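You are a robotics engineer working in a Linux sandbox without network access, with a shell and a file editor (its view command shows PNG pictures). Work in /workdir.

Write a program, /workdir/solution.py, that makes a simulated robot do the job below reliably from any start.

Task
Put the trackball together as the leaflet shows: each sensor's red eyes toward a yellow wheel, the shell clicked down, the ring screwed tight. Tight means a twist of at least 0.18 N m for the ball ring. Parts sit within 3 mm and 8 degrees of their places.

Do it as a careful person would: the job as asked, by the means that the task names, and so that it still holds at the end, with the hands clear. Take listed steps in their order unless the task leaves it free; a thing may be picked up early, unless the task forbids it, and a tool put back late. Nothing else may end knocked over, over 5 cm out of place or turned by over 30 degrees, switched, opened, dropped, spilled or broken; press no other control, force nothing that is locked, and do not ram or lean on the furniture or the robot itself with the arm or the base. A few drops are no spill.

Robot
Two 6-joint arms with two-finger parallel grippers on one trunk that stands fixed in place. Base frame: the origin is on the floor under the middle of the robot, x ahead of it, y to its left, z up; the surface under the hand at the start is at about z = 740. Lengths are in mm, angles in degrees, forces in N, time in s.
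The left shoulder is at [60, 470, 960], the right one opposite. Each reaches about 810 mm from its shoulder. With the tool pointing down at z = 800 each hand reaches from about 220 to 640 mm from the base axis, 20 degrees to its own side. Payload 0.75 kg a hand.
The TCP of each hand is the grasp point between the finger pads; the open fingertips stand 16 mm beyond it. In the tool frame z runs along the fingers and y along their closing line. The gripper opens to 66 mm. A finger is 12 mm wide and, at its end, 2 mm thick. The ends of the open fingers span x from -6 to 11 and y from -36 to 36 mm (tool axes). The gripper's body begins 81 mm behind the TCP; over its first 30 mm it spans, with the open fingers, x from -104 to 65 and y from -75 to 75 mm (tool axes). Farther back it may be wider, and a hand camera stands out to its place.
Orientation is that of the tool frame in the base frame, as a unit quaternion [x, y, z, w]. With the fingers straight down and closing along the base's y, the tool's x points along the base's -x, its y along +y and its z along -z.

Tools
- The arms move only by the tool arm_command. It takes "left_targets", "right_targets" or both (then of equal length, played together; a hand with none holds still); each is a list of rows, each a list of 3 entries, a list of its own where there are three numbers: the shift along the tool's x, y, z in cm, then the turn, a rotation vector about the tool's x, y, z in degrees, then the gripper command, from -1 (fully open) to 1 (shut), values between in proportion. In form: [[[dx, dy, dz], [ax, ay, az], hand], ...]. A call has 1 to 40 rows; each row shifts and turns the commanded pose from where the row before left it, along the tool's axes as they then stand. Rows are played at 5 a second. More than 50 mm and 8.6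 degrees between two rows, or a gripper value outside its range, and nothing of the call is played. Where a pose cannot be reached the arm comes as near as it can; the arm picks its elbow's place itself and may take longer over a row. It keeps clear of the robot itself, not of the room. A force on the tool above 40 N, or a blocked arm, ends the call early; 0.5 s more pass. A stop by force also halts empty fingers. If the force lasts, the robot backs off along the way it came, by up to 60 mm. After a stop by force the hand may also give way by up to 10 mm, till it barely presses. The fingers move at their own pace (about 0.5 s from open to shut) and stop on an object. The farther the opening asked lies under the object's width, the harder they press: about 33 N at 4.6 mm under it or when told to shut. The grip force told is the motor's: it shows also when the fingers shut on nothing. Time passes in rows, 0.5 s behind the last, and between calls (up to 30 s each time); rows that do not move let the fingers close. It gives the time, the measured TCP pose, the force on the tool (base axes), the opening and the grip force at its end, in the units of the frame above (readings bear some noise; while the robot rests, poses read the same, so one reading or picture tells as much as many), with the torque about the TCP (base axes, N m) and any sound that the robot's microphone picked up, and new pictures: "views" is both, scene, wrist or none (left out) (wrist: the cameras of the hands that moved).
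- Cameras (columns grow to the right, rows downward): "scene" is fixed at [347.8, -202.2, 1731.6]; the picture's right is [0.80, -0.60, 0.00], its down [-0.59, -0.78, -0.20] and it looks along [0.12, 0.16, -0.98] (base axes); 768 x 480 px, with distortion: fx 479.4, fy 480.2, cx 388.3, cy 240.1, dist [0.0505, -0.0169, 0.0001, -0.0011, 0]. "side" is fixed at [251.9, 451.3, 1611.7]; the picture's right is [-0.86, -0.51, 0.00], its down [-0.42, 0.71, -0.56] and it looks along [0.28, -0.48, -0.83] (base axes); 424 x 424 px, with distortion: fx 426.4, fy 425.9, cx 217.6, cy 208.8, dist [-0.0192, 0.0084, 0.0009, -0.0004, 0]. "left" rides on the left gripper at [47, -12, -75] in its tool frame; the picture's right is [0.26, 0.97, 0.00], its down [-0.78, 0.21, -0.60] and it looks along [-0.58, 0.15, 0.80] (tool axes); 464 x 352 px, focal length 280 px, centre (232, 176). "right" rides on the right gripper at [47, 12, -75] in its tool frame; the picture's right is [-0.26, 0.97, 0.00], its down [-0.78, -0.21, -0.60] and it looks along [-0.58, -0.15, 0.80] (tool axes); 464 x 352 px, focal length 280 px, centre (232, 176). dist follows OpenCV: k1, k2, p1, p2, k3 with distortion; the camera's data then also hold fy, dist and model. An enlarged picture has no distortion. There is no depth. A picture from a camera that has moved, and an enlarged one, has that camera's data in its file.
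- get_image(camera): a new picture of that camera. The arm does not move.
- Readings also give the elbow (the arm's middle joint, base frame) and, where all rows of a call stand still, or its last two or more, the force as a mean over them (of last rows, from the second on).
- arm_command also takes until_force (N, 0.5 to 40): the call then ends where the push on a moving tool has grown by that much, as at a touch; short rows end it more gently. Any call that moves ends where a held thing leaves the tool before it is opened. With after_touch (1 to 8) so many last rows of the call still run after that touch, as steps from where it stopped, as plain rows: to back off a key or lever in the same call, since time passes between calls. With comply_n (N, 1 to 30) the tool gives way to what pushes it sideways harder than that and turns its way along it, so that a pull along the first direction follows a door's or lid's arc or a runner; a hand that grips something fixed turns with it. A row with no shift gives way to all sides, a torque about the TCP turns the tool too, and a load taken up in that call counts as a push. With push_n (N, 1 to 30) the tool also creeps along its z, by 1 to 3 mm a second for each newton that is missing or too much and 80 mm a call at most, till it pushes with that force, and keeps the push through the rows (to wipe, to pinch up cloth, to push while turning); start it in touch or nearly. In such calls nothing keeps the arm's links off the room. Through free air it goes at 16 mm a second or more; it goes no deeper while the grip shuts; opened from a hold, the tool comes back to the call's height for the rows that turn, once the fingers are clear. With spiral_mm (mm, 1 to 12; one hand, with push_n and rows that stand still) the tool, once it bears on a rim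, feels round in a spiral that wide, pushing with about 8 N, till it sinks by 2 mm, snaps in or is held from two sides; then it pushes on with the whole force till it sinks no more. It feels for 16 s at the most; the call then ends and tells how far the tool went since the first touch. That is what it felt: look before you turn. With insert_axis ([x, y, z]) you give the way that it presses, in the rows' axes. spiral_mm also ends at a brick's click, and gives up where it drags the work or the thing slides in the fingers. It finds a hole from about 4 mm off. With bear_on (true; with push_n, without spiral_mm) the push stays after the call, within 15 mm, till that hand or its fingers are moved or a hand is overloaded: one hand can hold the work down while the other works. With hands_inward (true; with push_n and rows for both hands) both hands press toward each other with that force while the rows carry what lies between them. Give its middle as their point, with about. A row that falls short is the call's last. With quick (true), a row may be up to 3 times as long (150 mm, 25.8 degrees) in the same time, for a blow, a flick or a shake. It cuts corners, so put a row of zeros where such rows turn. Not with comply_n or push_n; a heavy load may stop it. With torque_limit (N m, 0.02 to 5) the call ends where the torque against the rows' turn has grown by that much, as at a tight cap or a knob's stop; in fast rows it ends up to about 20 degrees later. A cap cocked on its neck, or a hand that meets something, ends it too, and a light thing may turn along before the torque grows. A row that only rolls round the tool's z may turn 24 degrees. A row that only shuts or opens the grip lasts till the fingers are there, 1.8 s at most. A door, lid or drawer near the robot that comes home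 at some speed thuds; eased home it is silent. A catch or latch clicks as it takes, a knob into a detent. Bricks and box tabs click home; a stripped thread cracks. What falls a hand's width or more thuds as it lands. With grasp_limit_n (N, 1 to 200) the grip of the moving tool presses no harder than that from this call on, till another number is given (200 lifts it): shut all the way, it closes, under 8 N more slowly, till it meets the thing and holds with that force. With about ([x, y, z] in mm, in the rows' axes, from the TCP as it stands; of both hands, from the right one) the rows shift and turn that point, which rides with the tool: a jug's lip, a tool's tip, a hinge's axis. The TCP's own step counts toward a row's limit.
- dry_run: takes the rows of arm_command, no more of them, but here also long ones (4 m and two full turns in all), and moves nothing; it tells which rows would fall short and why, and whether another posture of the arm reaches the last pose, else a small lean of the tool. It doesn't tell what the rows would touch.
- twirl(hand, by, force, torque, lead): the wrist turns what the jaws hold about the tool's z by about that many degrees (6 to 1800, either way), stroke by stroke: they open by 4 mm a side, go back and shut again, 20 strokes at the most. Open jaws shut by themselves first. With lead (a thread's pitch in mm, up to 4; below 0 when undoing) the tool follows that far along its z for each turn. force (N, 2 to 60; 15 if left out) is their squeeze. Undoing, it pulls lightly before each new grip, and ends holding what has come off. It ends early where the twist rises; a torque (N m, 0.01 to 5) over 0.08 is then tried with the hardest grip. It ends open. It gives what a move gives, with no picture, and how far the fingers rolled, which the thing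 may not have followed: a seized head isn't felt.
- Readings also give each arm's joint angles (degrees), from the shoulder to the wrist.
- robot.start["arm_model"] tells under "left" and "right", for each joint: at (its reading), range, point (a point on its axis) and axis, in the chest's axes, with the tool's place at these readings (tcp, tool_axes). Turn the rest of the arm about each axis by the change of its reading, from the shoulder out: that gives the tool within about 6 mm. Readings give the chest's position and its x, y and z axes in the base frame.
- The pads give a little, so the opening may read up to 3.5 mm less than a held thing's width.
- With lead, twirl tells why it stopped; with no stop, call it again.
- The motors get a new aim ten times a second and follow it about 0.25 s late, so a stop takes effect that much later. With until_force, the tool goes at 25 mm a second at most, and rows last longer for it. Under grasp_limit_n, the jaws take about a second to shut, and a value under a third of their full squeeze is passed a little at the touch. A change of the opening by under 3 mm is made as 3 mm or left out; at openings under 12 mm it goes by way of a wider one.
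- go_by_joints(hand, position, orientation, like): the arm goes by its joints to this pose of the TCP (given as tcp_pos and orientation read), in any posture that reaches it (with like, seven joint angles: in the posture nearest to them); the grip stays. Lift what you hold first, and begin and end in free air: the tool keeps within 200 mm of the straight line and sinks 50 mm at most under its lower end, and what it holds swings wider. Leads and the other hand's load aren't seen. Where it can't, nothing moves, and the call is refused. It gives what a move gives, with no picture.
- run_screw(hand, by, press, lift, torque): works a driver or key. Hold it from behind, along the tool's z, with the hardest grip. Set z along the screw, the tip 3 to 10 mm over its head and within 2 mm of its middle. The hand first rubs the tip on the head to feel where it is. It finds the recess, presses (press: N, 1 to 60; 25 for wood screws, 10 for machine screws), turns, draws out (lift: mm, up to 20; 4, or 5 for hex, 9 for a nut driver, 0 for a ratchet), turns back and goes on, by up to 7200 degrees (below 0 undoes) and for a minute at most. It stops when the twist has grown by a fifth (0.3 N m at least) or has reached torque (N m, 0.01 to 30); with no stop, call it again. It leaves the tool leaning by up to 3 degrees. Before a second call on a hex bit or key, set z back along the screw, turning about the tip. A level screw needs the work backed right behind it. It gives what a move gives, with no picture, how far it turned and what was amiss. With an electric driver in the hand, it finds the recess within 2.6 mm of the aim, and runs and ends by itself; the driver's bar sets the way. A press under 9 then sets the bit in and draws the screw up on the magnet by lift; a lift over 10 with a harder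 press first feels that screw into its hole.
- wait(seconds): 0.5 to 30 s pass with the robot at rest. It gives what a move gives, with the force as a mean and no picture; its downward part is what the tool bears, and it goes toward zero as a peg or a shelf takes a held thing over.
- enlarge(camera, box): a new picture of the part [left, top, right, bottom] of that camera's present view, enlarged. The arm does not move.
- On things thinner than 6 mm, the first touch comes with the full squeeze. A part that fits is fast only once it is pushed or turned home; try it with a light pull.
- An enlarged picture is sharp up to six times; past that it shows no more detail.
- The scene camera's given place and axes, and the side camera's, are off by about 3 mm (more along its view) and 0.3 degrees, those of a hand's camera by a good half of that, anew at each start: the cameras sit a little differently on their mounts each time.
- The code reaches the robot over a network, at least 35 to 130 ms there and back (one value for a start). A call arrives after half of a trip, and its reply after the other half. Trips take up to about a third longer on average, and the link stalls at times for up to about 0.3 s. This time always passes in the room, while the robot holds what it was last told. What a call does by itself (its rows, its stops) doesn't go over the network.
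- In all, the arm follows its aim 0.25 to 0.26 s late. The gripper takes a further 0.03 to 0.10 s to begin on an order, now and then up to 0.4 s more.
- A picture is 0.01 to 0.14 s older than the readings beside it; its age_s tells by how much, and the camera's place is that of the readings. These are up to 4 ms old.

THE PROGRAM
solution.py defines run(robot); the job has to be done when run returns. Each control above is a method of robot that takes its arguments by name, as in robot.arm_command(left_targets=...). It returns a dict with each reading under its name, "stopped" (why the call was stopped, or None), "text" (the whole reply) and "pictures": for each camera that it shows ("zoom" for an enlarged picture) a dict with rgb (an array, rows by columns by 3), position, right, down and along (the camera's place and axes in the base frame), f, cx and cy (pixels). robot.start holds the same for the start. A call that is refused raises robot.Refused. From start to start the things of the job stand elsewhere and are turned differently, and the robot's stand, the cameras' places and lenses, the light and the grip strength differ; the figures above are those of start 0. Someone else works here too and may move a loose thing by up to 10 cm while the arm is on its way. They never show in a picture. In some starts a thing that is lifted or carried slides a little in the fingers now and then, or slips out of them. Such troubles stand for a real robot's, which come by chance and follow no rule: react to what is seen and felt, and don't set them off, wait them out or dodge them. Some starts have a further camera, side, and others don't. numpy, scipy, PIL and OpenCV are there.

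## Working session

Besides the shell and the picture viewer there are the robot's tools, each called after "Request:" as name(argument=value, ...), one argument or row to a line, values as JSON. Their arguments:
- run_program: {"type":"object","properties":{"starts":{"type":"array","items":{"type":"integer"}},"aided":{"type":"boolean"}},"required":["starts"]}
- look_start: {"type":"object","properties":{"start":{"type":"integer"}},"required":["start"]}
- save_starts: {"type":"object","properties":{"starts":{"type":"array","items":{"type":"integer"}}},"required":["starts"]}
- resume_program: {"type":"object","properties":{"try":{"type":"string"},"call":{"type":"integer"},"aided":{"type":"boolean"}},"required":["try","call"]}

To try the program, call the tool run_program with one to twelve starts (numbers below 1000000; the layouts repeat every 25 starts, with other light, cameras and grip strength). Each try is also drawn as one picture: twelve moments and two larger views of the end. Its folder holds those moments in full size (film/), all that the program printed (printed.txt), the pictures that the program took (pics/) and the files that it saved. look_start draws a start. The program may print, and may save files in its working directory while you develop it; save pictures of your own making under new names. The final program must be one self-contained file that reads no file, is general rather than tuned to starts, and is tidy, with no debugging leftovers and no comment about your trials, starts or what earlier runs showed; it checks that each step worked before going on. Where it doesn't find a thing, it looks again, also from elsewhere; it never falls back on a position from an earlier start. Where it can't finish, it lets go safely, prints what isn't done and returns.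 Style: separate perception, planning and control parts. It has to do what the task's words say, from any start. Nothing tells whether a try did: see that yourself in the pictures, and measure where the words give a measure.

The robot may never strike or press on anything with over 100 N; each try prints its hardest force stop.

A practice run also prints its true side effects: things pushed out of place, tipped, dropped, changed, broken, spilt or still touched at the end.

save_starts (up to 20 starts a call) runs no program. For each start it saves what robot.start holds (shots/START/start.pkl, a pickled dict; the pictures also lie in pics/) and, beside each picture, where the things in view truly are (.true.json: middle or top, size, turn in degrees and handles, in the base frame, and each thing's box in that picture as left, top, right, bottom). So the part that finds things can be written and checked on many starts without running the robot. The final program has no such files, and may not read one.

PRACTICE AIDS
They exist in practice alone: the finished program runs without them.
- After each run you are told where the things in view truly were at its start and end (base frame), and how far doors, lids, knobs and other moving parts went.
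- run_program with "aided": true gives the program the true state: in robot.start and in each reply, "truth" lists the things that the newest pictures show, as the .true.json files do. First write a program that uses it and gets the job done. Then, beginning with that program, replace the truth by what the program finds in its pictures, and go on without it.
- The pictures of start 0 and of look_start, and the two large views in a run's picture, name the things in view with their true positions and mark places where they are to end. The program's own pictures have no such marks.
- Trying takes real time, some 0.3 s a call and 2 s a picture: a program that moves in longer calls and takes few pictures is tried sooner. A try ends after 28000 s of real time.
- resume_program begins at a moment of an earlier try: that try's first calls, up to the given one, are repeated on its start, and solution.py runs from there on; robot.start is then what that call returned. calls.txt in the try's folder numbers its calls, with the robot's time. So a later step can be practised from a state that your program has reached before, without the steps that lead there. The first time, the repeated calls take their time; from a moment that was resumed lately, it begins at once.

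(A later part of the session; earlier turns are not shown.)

View /workdir/v/see.jpg

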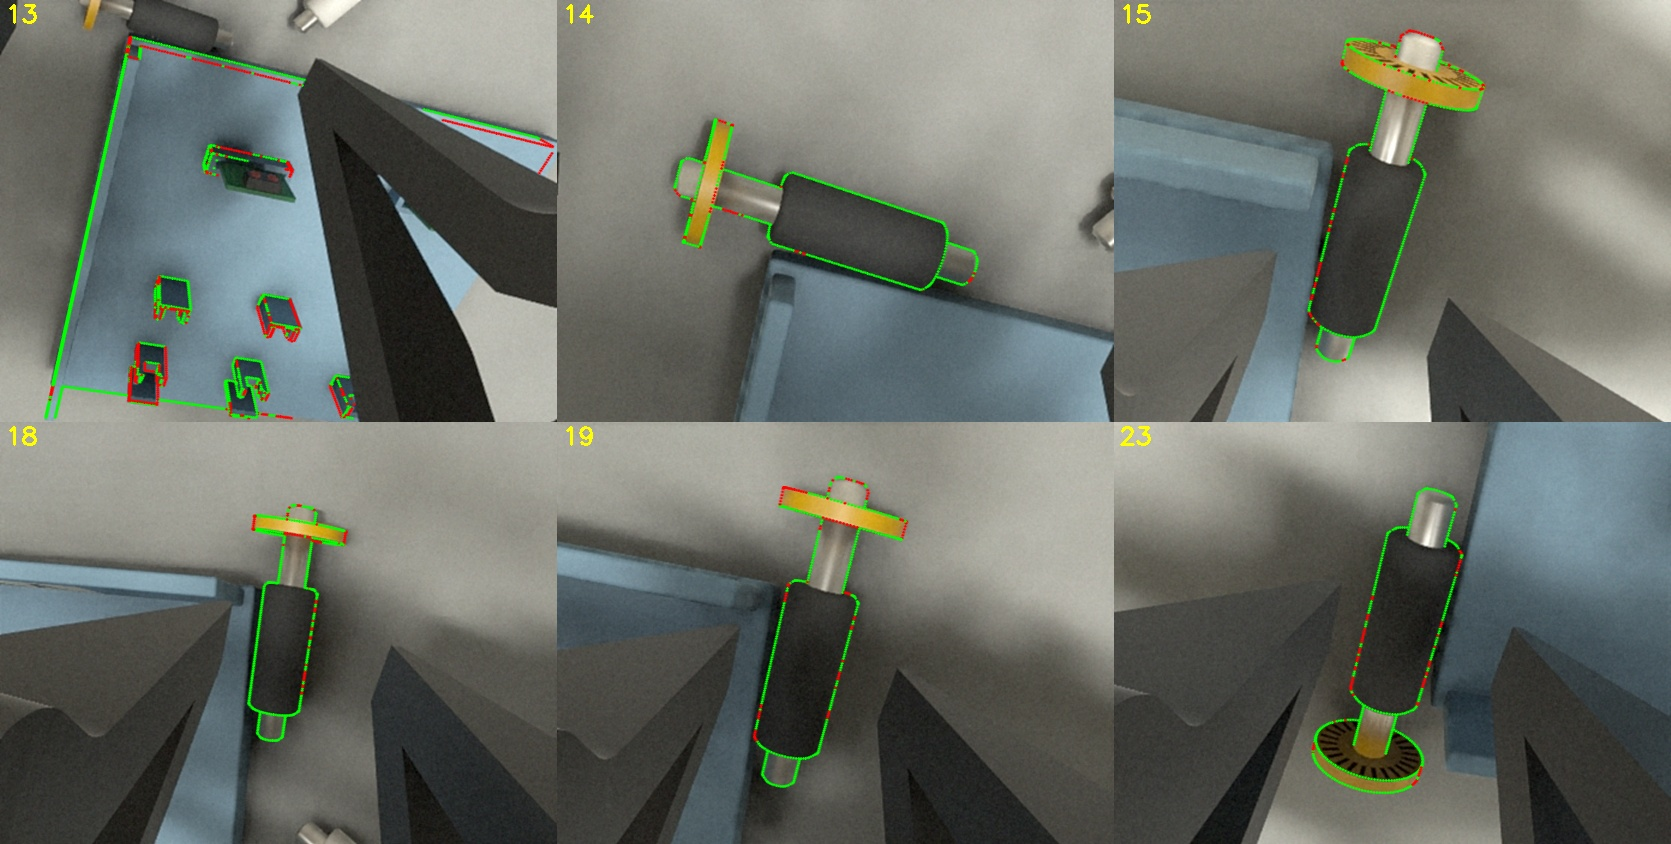

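View /workdir/runs/056_start311/film/05_223s.png

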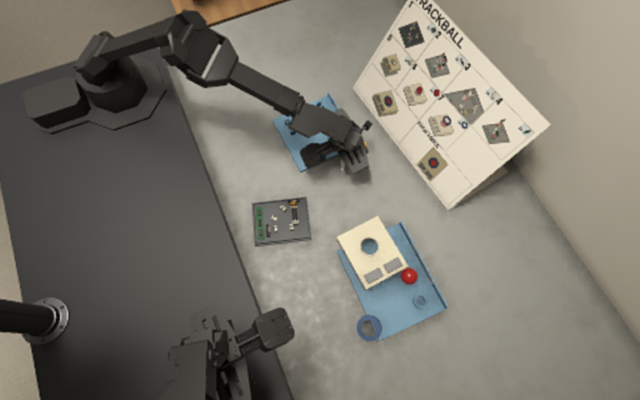

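Request:
run_program(
  starts=[312,313,314,315,316,317,318,319,320,321,322,323],
)

```text
start 312: the program ran to its end; ended at 817 s after 496 calls; force stops 0; side effects: none; picture: runs/057_start312/film.png
truly, at the start (base frame, mm): trackball base middle [549.0, 41.0, 752.0], turned 14.0 degrees; encoder roller middle [541.0, 384.0, 748.0], turned -62.0 degrees; sensor board middle [552.0, 168.0, 762.0], turned -90.0 degrees; encoder roller middle [404.0, 250.0, 748.0], turned -51.0 degrees; sensor board middle [478.0, 168.0, 762.0], turned -90.0 degrees; idler roller middle [421.0, 189.0, 749.0], turned 163.0 degrees; tracker ball middle [572.0, -304.0, 769.0], turned 119.0 degrees; trackball shell middle [499.0, -140.0, 766.0], turned 175.0 degrees; ball ring middle [430.0, -313.0, 751.0], turned -108.0 degrees; roller holder middle [520.0, 220.0, 754.0], turned -90.0 degrees; shell holder middle [520.0, -200.0, 754.0], turned -90.0 degrees
truly, at the end (base frame, mm): trackball base middle [301.0, 12.0, 752.0], turned 19.0 degrees; encoder roller middle [322.0, 20.0, 760.0], turned 109.0 degrees; sensor board middle [332.0, -9.0, 760.0], turned 109.0 degrees; encoder roller middle [278.0, 41.0, 760.0], turned 19.0 degrees; sensor board middle [249.0, 31.0, 760.0], turned 19.0 degrees; idler roller middle [288.0, 4.0, 760.0], turned 154.0 degrees; tracker ball middle [297.0, 24.0, 771.0], turned 128.0 degrees; trackball shell middle [301.0, 12.0, 764.0], turned 19.0 degrees; ball ring middle [297.0, 24.0, 780.0], turned 67.0 degrees
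Setback: the base is not where it was.
Setback: the left hand does not come to rest at its place.
The trackball is assembled.

start 313: the program ran to its end; ended at 811 s after 516 calls; force stops 0; side effects: none; picture: runs/057_start313/film.png
truly, at the start (base frame, mm): trackball base middle [579.0, -27.0, 752.0], turned -25.0 degrees; encoder roller middle [586.0, 163.0, 758.0], turned -78.0 degrees; sensor board middle [552.0, 118.0, 762.0], turned -90.0 degrees; encoder roller middle [518.0, 208.0, 763.0], turned -90.0 degrees; sensor board middle [478.0, 118.0, 762.0], turned -90.0 degrees; idler roller middle [406.0, 183.0, 746.0], turned 77.0 degrees; tracker ball middle [567.0, -332.0, 773.0], turned -102.0 degrees; trackball shell middle [550.0, -208.0, 766.0], turned -102.0 degrees; ball ring middle [440.0, -323.0, 752.0], turned -89.0 degrees; shell holder middle [547.0, -254.0, 754.0], turned -102.0 degrees; roller holder middle [520.0, 170.0, 754.0], turned -90.0 degrees
truly, at the end (base frame, mm): trackball base middle [285.0, 17.0, 752.0], turned -33.0 degrees; encoder roller middle [303.0, 5.0, 760.0], turned 57.0 degrees; sensor board middle [287.0, -21.0, 760.0], turned 57.0 degrees; encoder roller middle [293.0, 53.0, 760.0], turned -33.0 degrees; sensor board middle [267.0, 69.0, 760.0], turned -33.0 degrees; idler roller middle [270.0, 23.0, 760.0], turned -78.0 degrees; tracker ball middle [291.0, 28.0, 771.0], turned -107.0 degrees; trackball shell middle [285.0, 17.0, 764.0], turned -33.0 degrees; ball ring middle [291.0, 28.0, 780.0], turned 81.0 degrees
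Setback: the right arm was stopped in row 6 (right hand): the held thing left the tool; the commanded pose is now the measured one.
The trackball is assembled.

start 314: the program ran to its end; ended at 707 s after 465 calls; force stops 0; side effects: none; picture: runs/057_start314/film.png
truly, at the start (base frame, mm): trackball base middle [517.0, 21.0, 752.0], turned -95.0 degrees; encoder roller middle [565.0, 258.0, 763.0], turned -90.0 degrees; sensor board middle [552.0, 168.0, 762.0], turned -90.0 degrees; encoder roller middle [518.0, 258.0, 763.0], turned -90.0 degrees; sensor board middle [478.0, 168.0, 762.0], turned -90.0 degrees; idler roller middle [439.0, 164.0, 756.0], turned -75.0 degrees; tracker ball middle [552.0, -238.0, 769.0], turned 64.0 degrees; trackball shell middle [463.0, -169.0, 766.0], turned 107.0 degrees; ball ring middle [439.0, -291.0, 752.0], turned 127.0 degrees; shell holder middle [527.0, -200.0, 754.0], turned -89.0 degrees; roller holder middle [520.0, 220.0, 754.0], turned -90.0 degrees
truly, at the end (base frame, mm): trackball base middle [291.0, 17.0, 752.0], turned -85.0 degrees; encoder roller middle [324.0, 34.0, 760.0], turned -85.0 degrees; sensor board middle [262.0, -8.0, 760.0], turned 5.0 degrees; encoder roller middle [292.0, -5.0, 760.0], turned 5.0 degrees; sensor board middle [321.0, 63.0, 760.0], turned -85.0 degrees; idler roller middle [286.0, 33.0, 760.0], turned -130.0 degrees; tracker ball middle [303.0, 18.0, 771.0], turned 59.0 degrees; trackball shell middle [291.0, 17.0, 764.0], turned -85.0 degrees; ball ring middle [303.0, 18.0, 780.0], turned -52.0 degrees
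Setback: the base is not where it was.
The trackball is assembled.

start 315: the program ran to its end; ended at 892 s after 542 calls; force stops 0; side effects: none; picture: runs/057_start315/film.png
truly, at the start (base frame, mm): trackball base middle [473.0, 28.0, 752.0], turned 142.0 degrees; encoder roller middle [561.0, 362.0, 748.0], turned -25.0 degrees; sensor board middle [576.0, 165.0, 762.0], turned -91.0 degrees; encoder roller middle [412.0, 233.0, 748.0], turned 67.0 degrees; sensor board middle [502.0, 166.0, 762.0], turned -91.0 degrees; idler roller middle [514.0, 253.0, 756.0], turned -37.0 degrees; tracker ball middle [606.0, -318.0, 769.0], turned -55.0 degrees; trackball shell middle [485.0, -164.0, 766.0], turned -14.0 degrees; ball ring middle [483.0, -296.0, 754.0], turned -13.0 degrees; shell holder middle [564.0, -207.0, 754.0], turned -91.0 degrees; roller holder middle [545.0, 218.0, 754.0], turned -91.0 degrees
truly, at the end (base frame, mm): trackball base middle [306.0, 38.0, 752.0], turned 144.0 degrees; encoder roller middle [289.0, 51.0, 760.0], turned -126.0 degrees; sensor board middle [307.0, 75.0, 760.0], turned -126.0 degrees; encoder roller middle [297.0, 2.0, 760.0], turned 144.0 degrees; sensor board middle [321.0, -16.0, 760.0], turned 144.0 degrees; idler roller middle [321.0, 31.0, 760.0], turned -81.0 degrees; tracker ball middle [299.0, 27.0, 771.0], turned -59.0 degrees; trackball shell middle [307.0, 38.0, 766.0], turned 144.0 degrees; ball ring middle [299.0, 28.0, 782.0], turned -170.0 degrees
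Setback: the base is not where it was.
Setback: the shell does not snap in.
The trackball is assembled.

start 316: the program ran to its end; ended at 705 s after 461 calls; force stops 0; side effects: none; picture: runs/057_start316/film.png
truly, at the start (base frame, mm): trackball base middle [540.0, 40.0, 752.0], turned -104.0 degrees; encoder roller middle [522.0, 202.0, 758.0], turned -4.0 degrees; sensor board middle [540.0, 166.0, 762.0], turned -91.0 degrees; encoder roller middle [499.0, 363.0, 748.0], turned -25.0 degrees; sensor board middle [466.0, 167.0, 762.0], turned -91.0 degrees; idler roller middle [431.0, 282.0, 756.0], turned -57.0 degrees; tracker ball middle [556.0, -278.0, 773.0], turned -97.0 degrees; trackball shell middle [470.0, -129.0, 764.0], turned -55.0 degrees; ball ring middle [443.0, -288.0, 753.0], turned -48.0 degrees; roller holder middle [509.0, 219.0, 754.0], turned -91.0 degrees; shell holder middle [529.0, -202.0, 754.0], turned -97.0 degrees; trackball leaflet middle [786.0, 14.0, 873.0], turned -99.0 degrees
truly, at the end (base frame, mm): trackball base middle [288.0, 36.0, 752.0], turned -105.0 degrees; encoder roller middle [325.0, 39.0, 760.0], turned -105.0 degrees; sensor board middle [332.0, 69.0, 760.0], turned -105.0 degrees; encoder roller middle [282.0, 14.0, 760.0], turned -15.0 degrees; sensor board middle [253.0, 22.0, 760.0], turned -15.0 degrees; idler roller middle [288.0, 52.0, 760.0], turned 30.0 degrees; tracker ball middle [300.0, 33.0, 771.0], turned -111.0 degrees; trackball shell middle [288.0, 36.0, 764.0], turned -105.0 degrees; ball ring middle [300.0, 33.0, 780.0], turned 130.0 degrees
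The trackball is assembled.

start 317: the program ran to its end; ended at 750 s after 472 calls; force stops 0; side effects: none; picture: runs/057_start317/film.png
truly, at the start (base frame, mm): trackball base middle [514.0, 32.0, 752.0], turned 139.0 degrees; encoder roller middle [565.0, 279.0, 748.0], turned 97.0 degrees; sensor board middle [502.0, 168.0, 762.0], turned -90.0 degrees; encoder roller middle [360.0, 182.0, 748.0], turned 69.0 degrees; sensor board middle [428.0, 168.0, 762.0], turned -90.0 degrees; idler roller middle [395.0, 243.0, 756.0], turned 52.0 degrees; tracker ball middle [500.0, -317.0, 769.0], turned 9.0 degrees; trackball shell middle [399.0, -148.0, 765.0], turned 164.0 degrees; ball ring middle [415.0, -272.0, 755.0], turned 86.0 degrees; roller holder middle [470.0, 220.0, 754.0], turned -90.0 degrees; trackball leaflet middle [715.0, -4.0, 873.0], turned -90.0 degrees; shell holder middle [462.0, -207.0, 754.0], turned -94.0 degrees
truly, at the end (base frame, mm): trackball base middle [302.0, 55.0, 752.0], turned 138.0 degrees; encoder roller middle [285.0, 70.0, 760.0], turned -132.0 degrees; sensor board middle [306.0, 92.0, 760.0], turned -132.0 degrees; encoder roller middle [288.0, 20.0, 760.0], turned 138.0 degrees; sensor board middle [310.0, 1.0, 760.0], turned 138.0 degrees; idler roller middle [316.0, 47.0, 760.0], turned 93.0 degrees; tracker ball middle [293.0, 46.0, 771.0], turned 21.0 degrees; trackball shell middle [302.0, 55.0, 764.0], turned 138.0 degrees; ball ring middle [293.0, 46.0, 780.0], turned -82.0 degrees; shell holder middle [462.0, -207.0, 754.0], turned -94.0 degrees; roller holder middle [470.0, 220.0, 754.0], turned -90.0 degrees
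The trackball is assembled.

start 318: the program ran to its end; ended at 744 s after 482 calls; force stops 0; side effects: none; picture: runs/057_start318/film.png
truly, at the start (base frame, mm): trackball base middle [534.0, 30.0, 752.0], turned -91.0 degrees; encoder roller middle [427.0, 199.0, 758.0], turned -175.0 degrees; sensor board middle [537.0, 168.0, 762.0], turned -83.0 degrees; encoder roller middle [607.0, 140.0, 748.0], turned 102.0 degrees; sensor board middle [463.0, 159.0, 762.0], turned -83.0 degrees; idler roller middle [440.0, 247.0, 763.0], turned -83.0 degrees; tracker ball middle [531.0, -259.0, 769.0], turned -101.0 degrees; trackball shell middle [477.0, -141.0, 766.0], turned 65.0 degrees; ball ring middle [455.0, -286.0, 755.0], turned 72.0 degrees; shell holder middle [518.0, -189.0, 754.0], turned -77.0 degrees; roller holder middle [498.0, 216.0, 754.0], turned -83.0 degrees
truly, at the end (base frame, mm): trackball base middle [297.0, 24.0, 752.0], turned -77.0 degrees; encoder roller middle [328.0, 45.0, 760.0], turned -77.0 degrees; sensor board middle [321.0, 74.0, 760.0], turned -77.0 degrees; encoder roller middle [300.0, 2.0, 760.0], turned 13.0 degrees; sensor board middle [272.0, -4.0, 760.0], turned 13.0 degrees; idler roller middle [290.0, 39.0, 760.0], turned -122.0 degrees; tracker ball middle [309.0, 27.0, 771.0], turned -113.0 degrees; trackball shell middle [297.0, 24.0, 764.0], turned -77.0 degrees; ball ring middle [309.0, 27.0, 780.0], turned -98.0 degrees; roller holder middle [498.0, 217.0, 754.0], turned -83.0 degrees
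Setback: the base is not where it was.
The trackball is assembled.

start 319: the program ran to its end; ended at 742 s after 468 calls; force stops 0; side effects: none; picture: runs/057_start319/film.png
truly, at the start (base frame, mm): trackball base middle [569.0, -24.0, 752.0], turned 103.0 degrees; encoder roller middle [453.0, 281.0, 748.0], turned -5.0 degrees; sensor board middle [573.0, 120.0, 762.0], turned -80.0 degrees; encoder roller middle [505.0, 143.0, 758.0], turned -161.0 degrees; sensor board middle [500.0, 107.0, 762.0], turned -80.0 degrees; idler roller middle [534.0, 56.0, 746.0], turned -27.0 degrees; tracker ball middle [566.0, -293.0, 769.0], turned 5.0 degrees; trackball shell middle [494.0, -179.0, 766.0], turned 76.0 degrees; ball ring middle [465.0, -348.0, 755.0], turned -138.0 degrees; shell holder middle [520.0, -250.0, 754.0], turned -90.0 degrees; roller holder middle [532.0, 166.0, 754.0], turned -80.0 degrees
truly, at the end (base frame, mm): trackball base middle [327.0, 64.0, 752.0], turned 100.0 degrees; encoder roller middle [323.0, 86.0, 760.0], turned -170.0 degrees; sensor board middle [354.0, 90.0, 760.0], turned -170.0 degrees; encoder roller middle [295.0, 45.0, 760.0], turned 100.0 degrees; sensor board middle [300.0, 15.0, 760.0], turned 100.0 degrees; idler roller middle [333.0, 49.0, 760.0], turned 55.0 degrees; tracker ball middle [315.0, 61.0, 771.0], turned 13.0 degrees; trackball shell middle [327.0, 64.0, 764.0], turned 100.0 degrees; ball ring middle [315.0, 61.0, 780.0], turned 35.0 degrees
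The trackball is assembled.

start 320: the program ran to its end; ended at 679 s after 436 calls; force stops 0; side effects: none; picture: runs/057_start320/film.png
truly, at the start (base frame, mm): trackball base middle [439.0, 24.0, 752.0], turned -171.0 degrees; encoder roller middle [469.0, 117.0, 748.0], turned -2.0 degrees; sensor board middle [577.0, 166.0, 762.0], turned -93.0 degrees; encoder roller middle [552.0, 396.0, 748.0], turned -52.0 degrees; sensor board middle [503.0, 170.0, 762.0], turned -93.0 degrees; idler roller middle [520.0, 234.0, 756.0], turned -75.0 degrees; tracker ball middle [544.0, -282.0, 773.0], turned -102.0 degrees; trackball shell middle [497.0, -147.0, 766.0], turned -15.0 degrees; ball ring middle [454.0, -308.0, 753.0], turned 167.0 degrees; shell holder middle [524.0, -204.0, 754.0], turned -102.0 degrees; roller holder middle [547.0, 220.0, 754.0], turned -93.0 degrees
truly, at the end (base frame, mm): trackball base middle [303.0, 36.0, 752.0], turned -168.0 degrees; encoder roller middle [324.0, 5.0, 760.0], turned -168.0 degrees; sensor board middle [276.0, 61.0, 760.0], turned -78.0 degrees; encoder roller middle [281.0, 32.0, 760.0], turned -78.0 degrees; sensor board middle [353.0, 11.0, 760.0], turned -168.0 degrees; idler roller middle [319.0, 42.0, 760.0], turned -33.0 degrees; tracker ball middle [306.0, 24.0, 771.0], turned -115.0 degrees; trackball shell middle [303.0, 36.0, 764.0], turned -168.0 degrees; ball ring middle [306.0, 24.0, 780.0], turned 34.0 degrees
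The trackball is assembled.

start 321: the program ran to its end; ended at 742 s after 469 calls; force stops 0; side effects: none; picture: runs/057_start321/film.png
truly, at the start (base frame, mm): trackball base middle [450.0, 36.0, 752.0], turned 56.0 degrees; encoder roller middle [565.0, 258.0, 763.0], turned -90.0 degrees; sensor board middle [552.0, 168.0, 762.0], turned -90.0 degrees; encoder roller middle [518.0, 258.0, 763.0], turned -90.0 degrees; sensor board middle [478.0, 168.0, 762.0], turned -90.0 degrees; idler roller middle [425.0, 165.0, 751.0], turned 168.0 degrees; tracker ball middle [561.0, -309.0, 769.0], turned -169.0 degrees; trackball shell middle [526.0, -160.0, 766.0], turned -89.0 degrees; ball ring middle [476.0, -309.0, 755.0], turned 42.0 degrees; shell holder middle [533.0, -205.0, 754.0], turned -89.0 degrees; roller holder middle [520.0, 220.0, 754.0], turned -90.0 degrees
truly, at the end (base frame, mm): trackball base middle [304.0, 18.0, 752.0], turned 57.0 degrees; encoder roller middle [317.0, 36.0, 760.0], turned 147.0 degrees; sensor board middle [341.0, 19.0, 760.0], turned 147.0 degrees; encoder roller middle [268.0, 27.0, 760.0], turned 57.0 degrees; sensor board middle [252.0, 1.0, 760.0], turned 57.0 degrees; idler roller middle [298.0, 3.0, 760.0], turned -168.0 degrees; tracker ball middle [293.0, 25.0, 771.0], turned -172.0 degrees; trackball shell middle [304.0, 18.0, 764.0], turned 56.0 degrees; ball ring middle [293.0, 25.0, 780.0], turned -151.0 degrees
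The trackball is assembled.

start 322: the program ran to its end; ended at 766 s after 478 calls; force stops 0; side effects: none; picture: runs/057_start322/film.png
truly, at the start (base frame, mm): trackball base middle [510.0, 41.0, 752.0], turned 119.0 degrees; encoder roller middle [515.0, 258.0, 763.0], turned -90.0 degrees; sensor board middle [502.0, 168.0, 762.0], turned -90.0 degrees; encoder roller middle [449.0, 280.0, 758.0], turned -78.0 degrees; sensor board middle [428.0, 168.0, 762.0], turned -90.0 degrees; idler roller middle [324.0, 292.0, 746.0], turned 93.0 degrees; tracker ball middle [475.0, -252.0, 769.0], turned -118.0 degrees; trackball shell middle [402.0, -130.0, 764.0], turned 166.0 degrees; ball ring middle [381.0, -289.0, 753.0], turned 116.0 degrees; shell holder middle [470.0, -200.0, 754.0], turned -90.0 degrees; roller holder middle [470.0, 220.0, 754.0], turned -90.0 degrees
truly, at the end (base frame, mm): trackball base middle [305.0, 32.0, 752.0], turned 119.0 degrees; encoder roller middle [280.0, 4.0, 760.0], turned 119.0 degrees; sensor board middle [296.0, -22.0, 760.0], turned 119.0 degrees; encoder roller middle [295.0, 52.0, 760.0], turned -151.0 degrees; sensor board middle [321.0, 66.0, 760.0], turned -151.0 degrees; idler roller middle [315.0, 20.0, 760.0], turned 74.0 degrees; tracker ball middle [294.0, 26.0, 771.0], turned -119.0 degrees; trackball shell middle [305.0, 32.0, 764.0], turned 119.0 degrees; ball ring middle [294.0, 26.0, 780.0], turned -80.0 degrees; roller holder middle [469.0, 220.0, 754.0], turned -90.0 degrees; shell holder middle [470.0, -200.0, 754.0], turned -90.0 degrees
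Setback: the right hand does not come to rest at its place.
The trackball is assembled.

start 323: the program ran to its end; ended at 763 s after 487 calls; force stops 0; side effects: none; picture: runs/057_start323/film.png
truly, at the start (base frame, mm): trackball base middle [455.0, 22.0, 752.0], turned -87.0 degrees; encoder roller middle [492.0, 254.0, 763.0], turned -92.0 degrees; sensor board middle [476.0, 164.0, 762.0], turned -92.0 degrees; encoder roller middle [445.0, 256.0, 763.0], turned -92.0 degrees; sensor board middle [402.0, 167.0, 762.0], turned -92.0 degrees; idler roller middle [416.0, 114.0, 746.0], turned 13.0 degrees; tracker ball middle [530.0, -250.0, 773.0], turned -82.0 degrees; trackball shell middle [402.0, -120.0, 764.0], turned -96.0 degrees; ball ring middle [400.0, -251.0, 753.0], turned -114.0 degrees; shell holder middle [485.0, -184.0, 754.0], turned -82.0 degrees; roller holder middle [446.0, 218.0, 754.0], turned -92.0 degrees
truly, at the end (base frame, mm): trackball base middle [287.0, 34.0, 752.0], turned -87.0 degrees; encoder roller middle [287.0, 11.0, 760.0], turned 3.0 degrees; sensor board middle [319.0, 78.0, 760.0], turned -87.0 degrees; encoder roller middle [321.0, 48.0, 760.0], turned -87.0 degrees; sensor board middle [257.0, 10.0, 760.0], turned 3.0 degrees; idler roller middle [282.0, 49.0, 760.0], turned 48.0 degrees; tracker ball middle [299.0, 34.0, 771.0], turned -78.0 degrees; trackball shell middle [287.0, 34.0, 764.0], turned -87.0 degrees; ball ring middle [299.0, 34.0, 780.0], turned 80.0 degrees; roller holder middle [446.0, 218.0, 754.0], turned -92.0 degrees; shell holder middle [485.0, -184.0, 754.0], turned -82.0 degrees
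Setback: the base is not where it was.
The trackball is assembled.
```

```bash
cd /workdir && awk '/seat shell/{c++} c>=1' runs/057_start315/log.txt | grep -v " try " | cut -c1-260 | head -170
```

```text
 557 seat shell right
 571   see#68 shell r5 s0.86 l1.00 /1 n172 (0.00 -0.03 0.02 | -0.1 -0.1 -0.0)
 571    stance 0 (0.00 0.00 0.00 | 0.0 0.0 0.0)
 575    settled 2 (-0.41 -0.00 -0.80 | 0.2 -0.0 0.1)
 577       sink (-0.21 0.85 -6.84 | -0.2 0.1 0.1) lag -1.0 [-1.7 -2.3  2.5]
 579       sink (-0.13 0.12 -4.32 | -0.0 0.0 0.0) lag 0.5 [-1.7 -5.2  2.5]
 580       sink (-0.17 -0.56 -4.08 | 0.1 -0.1 0.0) lag 4.3 [-1.1 -3.1  7.7]
 582       sink (-0.17 -0.56 -3.88 | 0.1 -0.1 0.0) lag 8.1 [-1.1 -1.1 14.1]
 582    down (0.23 -0.63 0.91 | -0.1 -0.1 -0.0)
 583       press 6 (0.02 0.12 -0.01 | 0.0 0.1 0.1) [ 1.   1.9 12.8]
 584       press 8 (0.02 0.12 0.09 | 0.0 0.1 0.1) [-1.3 -1.5 15.2]
 585       press 10 (0.14 0.13 0.26 | -0.2 0.2 0.0) [-3.  -6.2 19.4]
 587    SOUND ['heard: snap']
 587       press 12 (0.33 0.23 1.26 | -0.2 0.2 0.0) [-1.2 -2.6 21.7]
 592   see#69 shell r12 s0.91 l1.00 /1 n241 (-0.16 -0.20 0.10 | -0.2 0.1 -0.1)
 592    base [301.9 37.0 740.0 | -0.0 -0.1 yaw 144.1] [ 0.13  0.07 -0.15 -1.3   1.84  2.38]
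 602   see#70 shell holder r16 s0.80 l0.96 /1 n344 (3.52 -5.48 -0.46 | -0.4 -0.1 0.3)
 602   see#71 ball r18 s0.72 l0.79 /1 n78 (-5.86 2.33 7.17 | 0.0 -0.0 -0.0)
 602 pick ball right [603.2 -318.6 767.4 | -0.0 -0.0 yaw 0.0] cost 0 w 38.1 54 prog 1 tilt 0
 604   see#72 ball r6 s0.81 l0.74 /1 n92 (-0.25 -0.46 1.42 | -0.0 0.0 -0.0)
 608    settled 2 (0.21 -0.97 -1.12 | 0.2 0.1 0.0)
 610       sink (-0.79 0.12 -9.93 | -0.1 -0.1 0.0) lag -1.2 [-4.5 -0.4  2.4]
 612       sink (-0.03 -0.93 -6.38 | 0.3 -0.0 0.0) lag -0.7 [2.4 0.9 2.3]
 613       sink (-0.25 -0.42 -3.48 | 0.2 0.1 -0.0) lag 0.4 [1.3 0.6 3.4]
 615       sink (-0.19 -0.14 0.83 | 0.1 -0.1 -0.0) lag -0.5 [-0.3  0.1  3.4]
 615    at (-0.19 -0.14 0.83 | 0.1 -0.1 -0.0)
 616    width 36.2
 619    lifted [-1.44  0.3  -3.32] [ 0.8 -0.2 -5.1]
 619   see#73 ball r5 s0.73 l0.39 /1 n76 (0.27 -0.13 -1.17 | 0.0 0.0 -0.0)
 619 seat ball right
 628   see#74 shell r12 s0.91 l1.00 /1 n187 (1.57 -2.92 0.77 | -0.3 -0.2 -0.4)
 628    base [302.1 38.8 740.0 | 0.1 -0.1 yaw 143.7] [ 0.24  0.42 -0.82 -1.37  2.07  3.05]
 630   see#75 shell r12 s0.91 l1.00 /1 n169 (0.16 -0.24 -0.11 | -0.2 0.0 -0.0)
 630    base [301.8 38.6 739.9 | 0.0 -0.2 yaw 143.6] [ 0.24  0.43 -0.84 -1.35  2.23  3.08]
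 630   see#76 ball r5 s0.66 l0.52 /1 n69 (-0.27 0.06 0.90 | -0.0 0.0 -0.0)
 630    stance 0 (0.00 -0.05 14.50 | -0.0 0.0 0.0)
 639    settled 4 (-0.05 0.54 0.77 | -0.2 -0.0 -0.1)
 641       sink (-0.61 -0.41 -4.79 | -0.0 -0.1 -0.1) lag 1.1 [1.4 1.8 1.7]
 642       sink (-0.39 -0.85 -1.77 | 0.1 -0.0 -0.1) lag 2.0 [1.4 1.5 2.7]
 643       sink (-0.36 -0.71 0.03 | -0.0 -0.1 -0.1) lag 2.0 [0.9 2.3 2.3]
 643    down (0.36 -0.71 -0.03 | 0.0 -0.1 0.1)
 649   see#77 shell r12 s0.89 l0.98 /1 n231 (-0.46 0.35 0.01 | 0.3 0.0 0.0)
 649    base [302.1 38.2 740.0 | 0.0 0.1 yaw 143.7] [ 0.24  0.42 -0.84 -1.36  2.19  3.07]
 649   see#78 ball r4 s0.97 l0.63 /3 n67 (-0.09 0.07 -0.17 | -0.0 0.0 0.0)
 660   see#79 shell holder r16 s0.87 l1.00 /3 n385 (0.39 -0.01 -2.51 | 0.2 0.2 -0.1)
 660   see#80 ring r18 s0.77 l0.99 /5 n258 (-0.94 0.26 1.90 | 25.4 2.4 -122.3)
 660 pick ring right [482.4 -295.4 750.7 | 17.3 11.3 yaw -7.0] cost 9 w 53.2 66 prog 1 tilt 21
 663   see#81 ring r6 s0.85 l0.99 /1 n204 (0.85 0.22 -0.68 | -2.7 -1.3 -0.9)
 671    settled 4 (-1.25 0.18 -1.28 | -0.2 -0.2 0.2)
 673       sink (-2.38 0.87 -5.53 | -0.3 -0.1 0.2) lag -1.6 [-3.1 -1.2  2.7]
 674       sink (-0.87 0.54 -1.73 | -0.3 -0.1 0.2) lag -1.7 [-4.5 -2.2  3.1]
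 676       sink (-0.70 0.50 0.37 | -0.3 -0.1 0.2) lag -1.8 [-3.7 -1.4  3. ]
 676    at (-0.70 0.50 0.37 | -0.3 -0.1 0.2)
 678    width 52.8
 681    lifted [-0.22  0.15 -1.39] [-1.  -0.1 -4.8]
 681   see#82 ring r5 s0.87 l0.95 /1 n200 (-0.76 -0.04 0.00 | 0.1 0.3 -0.7)
 681 seat ring right
 690   see#83 shell r12 s0.93 l0.99 /1 n188 (-0.42 -1.12 2.22 | 0.1 -0.2 -0.1)
 690    base [303.9 38.8 740.3 | 0.1 0.1 yaw 143.6] [ 0.27  0.38 -0.76 -1.52  1.95  3.02]
 692   see#84 shell r12 s0.97 l0.99 /1 n196 (-0.33 -0.27 -0.45 | -0.1 0.1 -0.1)
 692    base [304.2 39.0 739.9 | -0.0 -0.0 yaw 143.6] [ 0.27  0.37 -0.75 -1.49  1.95  3.03]
 692   see#85 ring r5 s0.88 l0.89 /1 n205 (-0.06 0.01 0.00 | -0.0 0.3 0.5)
 692    stance 0 (0.00 0.00 0.00 | 0.0 -0.0 -100.0)
 704    settled 6 (0.43 0.17 0.44 | -0.0 0.1 0.0)
 706       sink (0.66 0.17 -5.25 | -0.0 0.1 -0.0) lag 0.7 [-0.9 -2.1  2.1]
 708       sink (0.46 0.11 -3.44 | -0.0 0.1 -0.0) lag 2.9 [-1.7 -3.4  6.8]
 709       sink (0.46 0.11 -3.34 | -0.0 0.1 -0.0) lag 6.2 [-1.9 -4.6  9.7]
 709    down (-0.51 0.12 0.34 | 0.0 0.1 0.0)
 714   see#86 shell r12 s0.80 l0.82 /1 n219 (0.20 0.61 0.21 | -0.0 -0.1 0.0)
 714    base [303.7 38.5 740.1 | 0.0 -0.0 yaw 143.6] [ 0.27  0.38 -0.75 -1.51  1.96  3.03]
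 714   see#87 ring r4 s0.83 l0.91 /1 n207 (0.01 0.33 0.41 | 0.2 -0.2 0.4)
 722   see#88 shell r12 s0.99 l0.99 /1 n183 (-0.41 0.37 0.06 | 0.1 -0.1 0.1)
 722    base [304.2 37.8 740.0 | 0.0 0.0 yaw 143.7] [ 0.27  0.39 -0.75 -1.59  1.94  3.03]
 722   see#89 ring r4 s0.86 l0.89 /1 n206 (0.25 0.04 0.68 | -0.0 -0.4 -0.9)
 736    settled 3 (0.10 0.26 1.09 | 0.1 0.1 -0.1)
 737       sink (0.07 0.28 -5.00 | 0.1 0.2 -0.1) lag 2.1 [1.7 2.8 2.6]
 739       sink (0.55 -0.10 -1.79 | 0.1 0.2 -0.1) lag 2.9 [0.6 1.4 2.8]
 740       sink (0.70 0.16 -0.08 | 0.1 0.2 -0.1) lag 3.0 [0.1 0.7 3.1]
 742 stroke 0 idle 0.10 height 38.7 width 52.8
 744       roll 3.0 j6 -158.5 twist 0.12 [1.4 2.1 9. ]
 745       roll 6.0 j6 -152.9 twist 0.15 [ 2.9  6.4 11.4]
 746       roll 11.7 j6 -141.0 twist 0.13 [ 3.1  8.4 11.3]
 747       roll 12.7 j6 -128.4 twist 0.15 [-1.  -3.7  9.3]
 749       roll 11.3 j6 -117.1 twist 0.24 [-1.3 -3.4  8.2]
 750       roll 7.2 j6 -109.6 twist 0.16 [ 2.3  3.6 10.9]
 751       roll 11.0 j6 -98.6 twist 0.15 [-1.6 -2.6  8.8]
 752       roll 11.7 j6 -87.2 twist 0.14 [-1.7 -4.6  9.5]
 753       roll 11.8 j6 -75.4 twist 0.15 [-1.4 -4.4 10.5]
 754       roll 11.5 j6 -64.2 twist 0.13 [ -5.8 -10.6   8.3]
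 755       roll 12.6 j6 -51.3 twist 0.13 [-3.1 -4.3  9.4]
 756       roll 12.7 j6 -38.5 twist 0.21 [-3.9 -8.6  8.4]
 757       roll 8.7 j6 -29.4 twist 0.12 [-0.1  1.  11.4]
 758       roll 13.2 j6 -16.6 twist 0.17 [-3.  -5.9  9.5]
 759       roll 10.4 j6 -6.1 twist 0.13 [-2.2 -4.1  9.7]
 760       roll 12.6 j6 6.5 twist 0.18 [-1.7 -4.3  8.2]
 761       roll 10.0 j6 16.5 twist 0.18 [ 2.5  5.5 11.4]
 762       roll 10.0 j6 26.5 twist 0.13 [-0.3  0.8 10.3]
 763       roll 12.3 j6 38.5 twist 0.17 [ 0.   1.5 10.2]
 764       roll 10.7 j6 49.3 twist 0.16 [ 2.1  4.7 10.6]
 765       roll 11.2 j6 60.5 twist 0.12 [ 4.1  6.3 11.2]
 766       roll 13.1 j6 73.4 twist 0.15 [1.9 5.5 9.2]
 767       roll 11.5 j6 84.7 twist 0.16 [-2.4 -4.2  6.8]
 768       roll 11.0 j6 95.6 twist 0.17 [0.6 2.3 7.9]
 770       roll 10.3 j6 105.9 twist 0.18 [-0.3  1.3  8.2]
 771       roll 10.2 j6 116.2 twist 0.19 [2.5 4.  9. ]
 772       roll 9.7 j6 126.0 twist 0.16 [-2.  -3.3  6.5]
 773       roll 11.0 j6 136.7 twist 0.19 [2.  4.4 9.4]
 774       roll 9.4 j6 146.3 twist 0.14 [-3.6 -6.   5.5]
 775       roll 11.9 j6 158.1 twist 0.13 [3.1 6.4 9.2]
 779   see#90 shell r12 s0.98 l0.99 /2 n97 (0.01 1.39 -0.30 | -0.3 0.0 0.0)
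 779    base [303.0 36.0 739.9 | 0.0 -0.1 yaw 143.8] [ 0.27  0.36 -0.74 -1.57  2.12  3.03]
 779   see#91 ring r4 s0.86 l0.91 /1 n204 (0.05 -0.10 -1.19 | -0.4 -0.3 -1.7)
 793    settled 3 (0.27 -0.27 -0.53 | 0.0 0.2 -0.0)
 795       sink (0.15 -0.19 -5.90 | 0.2 0.2 -0.0) lag 1.4 [1.2 1.9 3.6]
 796       sink (-0.99 0.43 -0.43 | -0.1 -0.1 -0.0) lag -0.1 [-2.4 -2.6  1.6]
 798 stroke 1 idle 0.10 height 36.8 width 52.4
 800       roll 3.0 j6 -158.4 twist 0.17 [0.  2.1 8.4]
 801       roll 6.0 j6 -152.6 twist 0.18 [-0.5 -0.8  9.1]
 802       roll 10.0 j6 -142.6 twist 0.18 [ 1.1  4.5 10.5]
 803       roll 10.2 j6 -132.4 twist 0.13 [ 1.4  4.4 10.2]
 804    SOUND ['heard: pop']
 804       roll 12.7 j6 -120.0 twist 0.17 [0.3 1.6 9.5]
 806       press 6 (-0.10 -0.00 0.10 | 0.0 0.0 0.1) [ 0.9  4.4 12.2]
 807       press 8 (-0.04 -0.07 0.28 | -0.1 0.1 0.0) [-0.2  0.4 16.2]
 808       press 10 (-0.04 -0.07 0.38 | -0.1 0.1 0.0) [ 3.1  6.7 17.7]
 809       press 12 (-0.04 -0.07 0.38 | -0.1 0.1 -0.1) [ 2.   6.4 20.3]
 811       press 14 (-0.03 -0.13 0.46 | -0.2 0.1 -0.1) [ 0.9  2.8 24.5]
 812       press 16 (-0.04 -0.27 0.48 | -0.1 0.1 -0.1) [ 4.8 10.1 28.6]
 813       press 18 (-0.13 -0.48 0.88 | -0.1 0.1 -0.1) [ 3.5  9.5 32.1]
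 814       press 20 (-0.13 -0.48 0.88 | -0.1 0.1 -0.1) [ 1.8  2.9 33.8]
 816       press 22 (-0.13 -0.48 0.98 | -0.1 0.1 -0.1) [-0.1  0.5 35.6]
 817 Setback: the shell does not snap in.
 833 survey scene shell(305 39 748;144)3.9 leaflet(689 -10 740;-92)1.6 roller h(544 220 740;-91)1.9 shell ho(564 -207 739;-91)7.4 ring(600 -280 747;16)0.6 idler ro(419 22 747;127)0.4
 845   see#92 shell r30 s0.98 l0.98 /1 n180 (-0.20 2.18 1.33 | 0.1 -0.1 -0.4)
 845    base [304.5 37.5 740.0 | 0.0 -0.0 yaw 144.3] [ 0.3   0.52 -0.77 -1.68  1.86  2.72]
 845   see#93 ring r4 s0.82 l0.89 /1 n205 (0.29 0.01 -1.29 | -0.1 -0.4 0.9)
 854    settled 1 (-0.24 0.52 -0.49 | -0.2 -0.1 -0.2)
 856       sink (0.29 0.38 -4.67 | -0.1 0.0 -0.2) lag 0.2 [0.1 0.3 3. ]
 857       sink (0.13 0.37 -0.86 | -0.1 0.0 -0.2) lag 0.4 [-1.2 -2.1  2.5]
 858       sink (0.55 0.22 0.05 | -0.1 0.0 -0.2) lag 0.5 [-0.3 -0.9  3.2]
 860 stroke 0 idle 0.11 height 36.7 width 52.4
 862       roll 3.0 j6 -158.8 twist 0.13 [-0.3  0.9  9.6]
 863       roll 6.0 j6 -153.0 twist 0.12 [0.9 1.3 9.7]
 864       roll 12.0 j6 -141.3 twist 0.12 [ 2.   3.7 10.2]
 865       roll 13.9 j6 -127.2 twist 0.17 [ 0.1  0.6 10.3]
 866       roll 11.3 j6 -115.9 twist 0.16 [-1.  -1.9 11.7]
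 867       roll 11.7 j6 -104.1 twist 0.15 [-1.7 -5.1 10.4]
 868       roll 12.1 j6 -92.3 twist 0.14 [-1.7 -3.2  9.9]
 869       roll 12.7 j6 -80.0 twist 0.15 [-4.3 -9.4  9.6]
 870       roll 12.0 j6 -67.7 twist 0.15 [-2.7 -3.7 10.9]
 871       roll 12.2 j6 -55.5 twist 0.12 [-2.4 -4.7 11.1]
 872       roll 13.7 j6 -41.7 twist 0.13 [ 0.2  1.4 11. ]
 873       roll 13.4 j6 -28.1 twist 0.18 [-2.  -5.2 10.9]
 875       roll 10.6 j6 -17.7 twist 0.11 [-0.4 -0.9 12.7]
 876       roll 13.9 j6 -3.7 twist 0.22 [-0.8 -0.7 11.1]
 877       roll 8.5 j6 4.4 twist 0.30 [-4.2 -6.6 10.4]
 877       roll 4.9 j6 9.1 twist 0.41 [-2.7 -6.7  9.5]
 882   see#94 shell r12 s0.93 l1.00 /1 n201 (0.04 -0.91 -0.27 | 0.1 0.2 -0.0)
 882    base [304.7 38.6 740.0 | -0.1 0.0 yaw 144.2] [ 0.27  0.5  -0.78 -1.54  1.83  2.69]
 882   see#95 ring r4 s0.85 l0.89 /1 n201 (0.02 0.41 -2.45 | 0.2 -0.1 0.5)
```

```bash
cd /workdir && grep -l "pop" runs/*/log.txt runs/*/printed.txt 2>/dev/null; for f in $(grep -l "heard: pop" runs/*/log.txt); do echo "== $f"; grep -B6 -A14 "heard: pop" $f | grep -v " try " | cut -c1-150; done | head -150
```

```text
runs/057_start315/log.txt
runs/037_start20/printed.txt
runs/039_start101/printed.txt
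== runs/057_start315/log.txt
 796       sink (-0.99 0.43 -0.43 | -0.1 -0.1 -0.0) lag -0.1 [-2.4 -2.6  1.6]
 798 stroke 1 idle 0.10 height 36.8 width 52.4
 800       roll 3.0 j6 -158.4 twist 0.17 [0.  2.1 8.4]
 801       roll 6.0 j6 -152.6 twist 0.18 [-0.5 -0.8  9.1]
 802       roll 10.0 j6 -142.6 twist 0.18 [ 1.1  4.5 10.5]
 803       roll 10.2 j6 -132.4 twist 0.13 [ 1.4  4.4 10.2]
 804    SOUND ['heard: pop']
 804       roll 12.7 j6 -120.0 twist 0.17 [0.3 1.6 9.5]
 806       press 6 (-0.10 -0.00 0.10 | 0.0 0.0 0.1) [ 0.9  4.4 12.2]
 807       press 8 (-0.04 -0.07 0.28 | -0.1 0.1 0.0) [-0.2  0.4 16.2]
 808       press 10 (-0.04 -0.07 0.38 | -0.1 0.1 0.0) [ 3.1  6.7 17.7]
 809       press 12 (-0.04 -0.07 0.38 | -0.1 0.1 -0.1) [ 2.   6.4 20.3]
 811       press 14 (-0.03 -0.13 0.46 | -0.2 0.1 -0.1) [ 0.9  2.8 24.5]
 812       press 16 (-0.04 -0.27 0.48 | -0.1 0.1 -0.1) [ 4.8 10.1 28.6]
 813       press 18 (-0.13 -0.48 0.88 | -0.1 0.1 -0.1) [ 3.5  9.5 32.1]
 814       press 20 (-0.13 -0.48 0.88 | -0.1 0.1 -0.1) [ 1.8  2.9 33.8]
 816       press 22 (-0.13 -0.48 0.98 | -0.1 0.1 -0.1) [-0.1  0.5 35.6]
 817 Setback: the shell does not snap in.
 833 survey scene shell(305 39 748;144)3.9 leaflet(689 -10 740;-92)1.6 roller h(544 220 740;-91)1.9 shell ho(564 -207 739;-91)7.4 ring(600 -280 747;16
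 845   see#92 shell r30 s0.98 l0.98 /1 n180 (-0.20 2.18 1.33 | 0.1 -0.1 -0.4)
 845    base [304.5 37.5 740.0 | 0.0 -0.0 yaw 144.3] [ 0.3   0.52 -0.77 -1.68  1.86  2.72]
```

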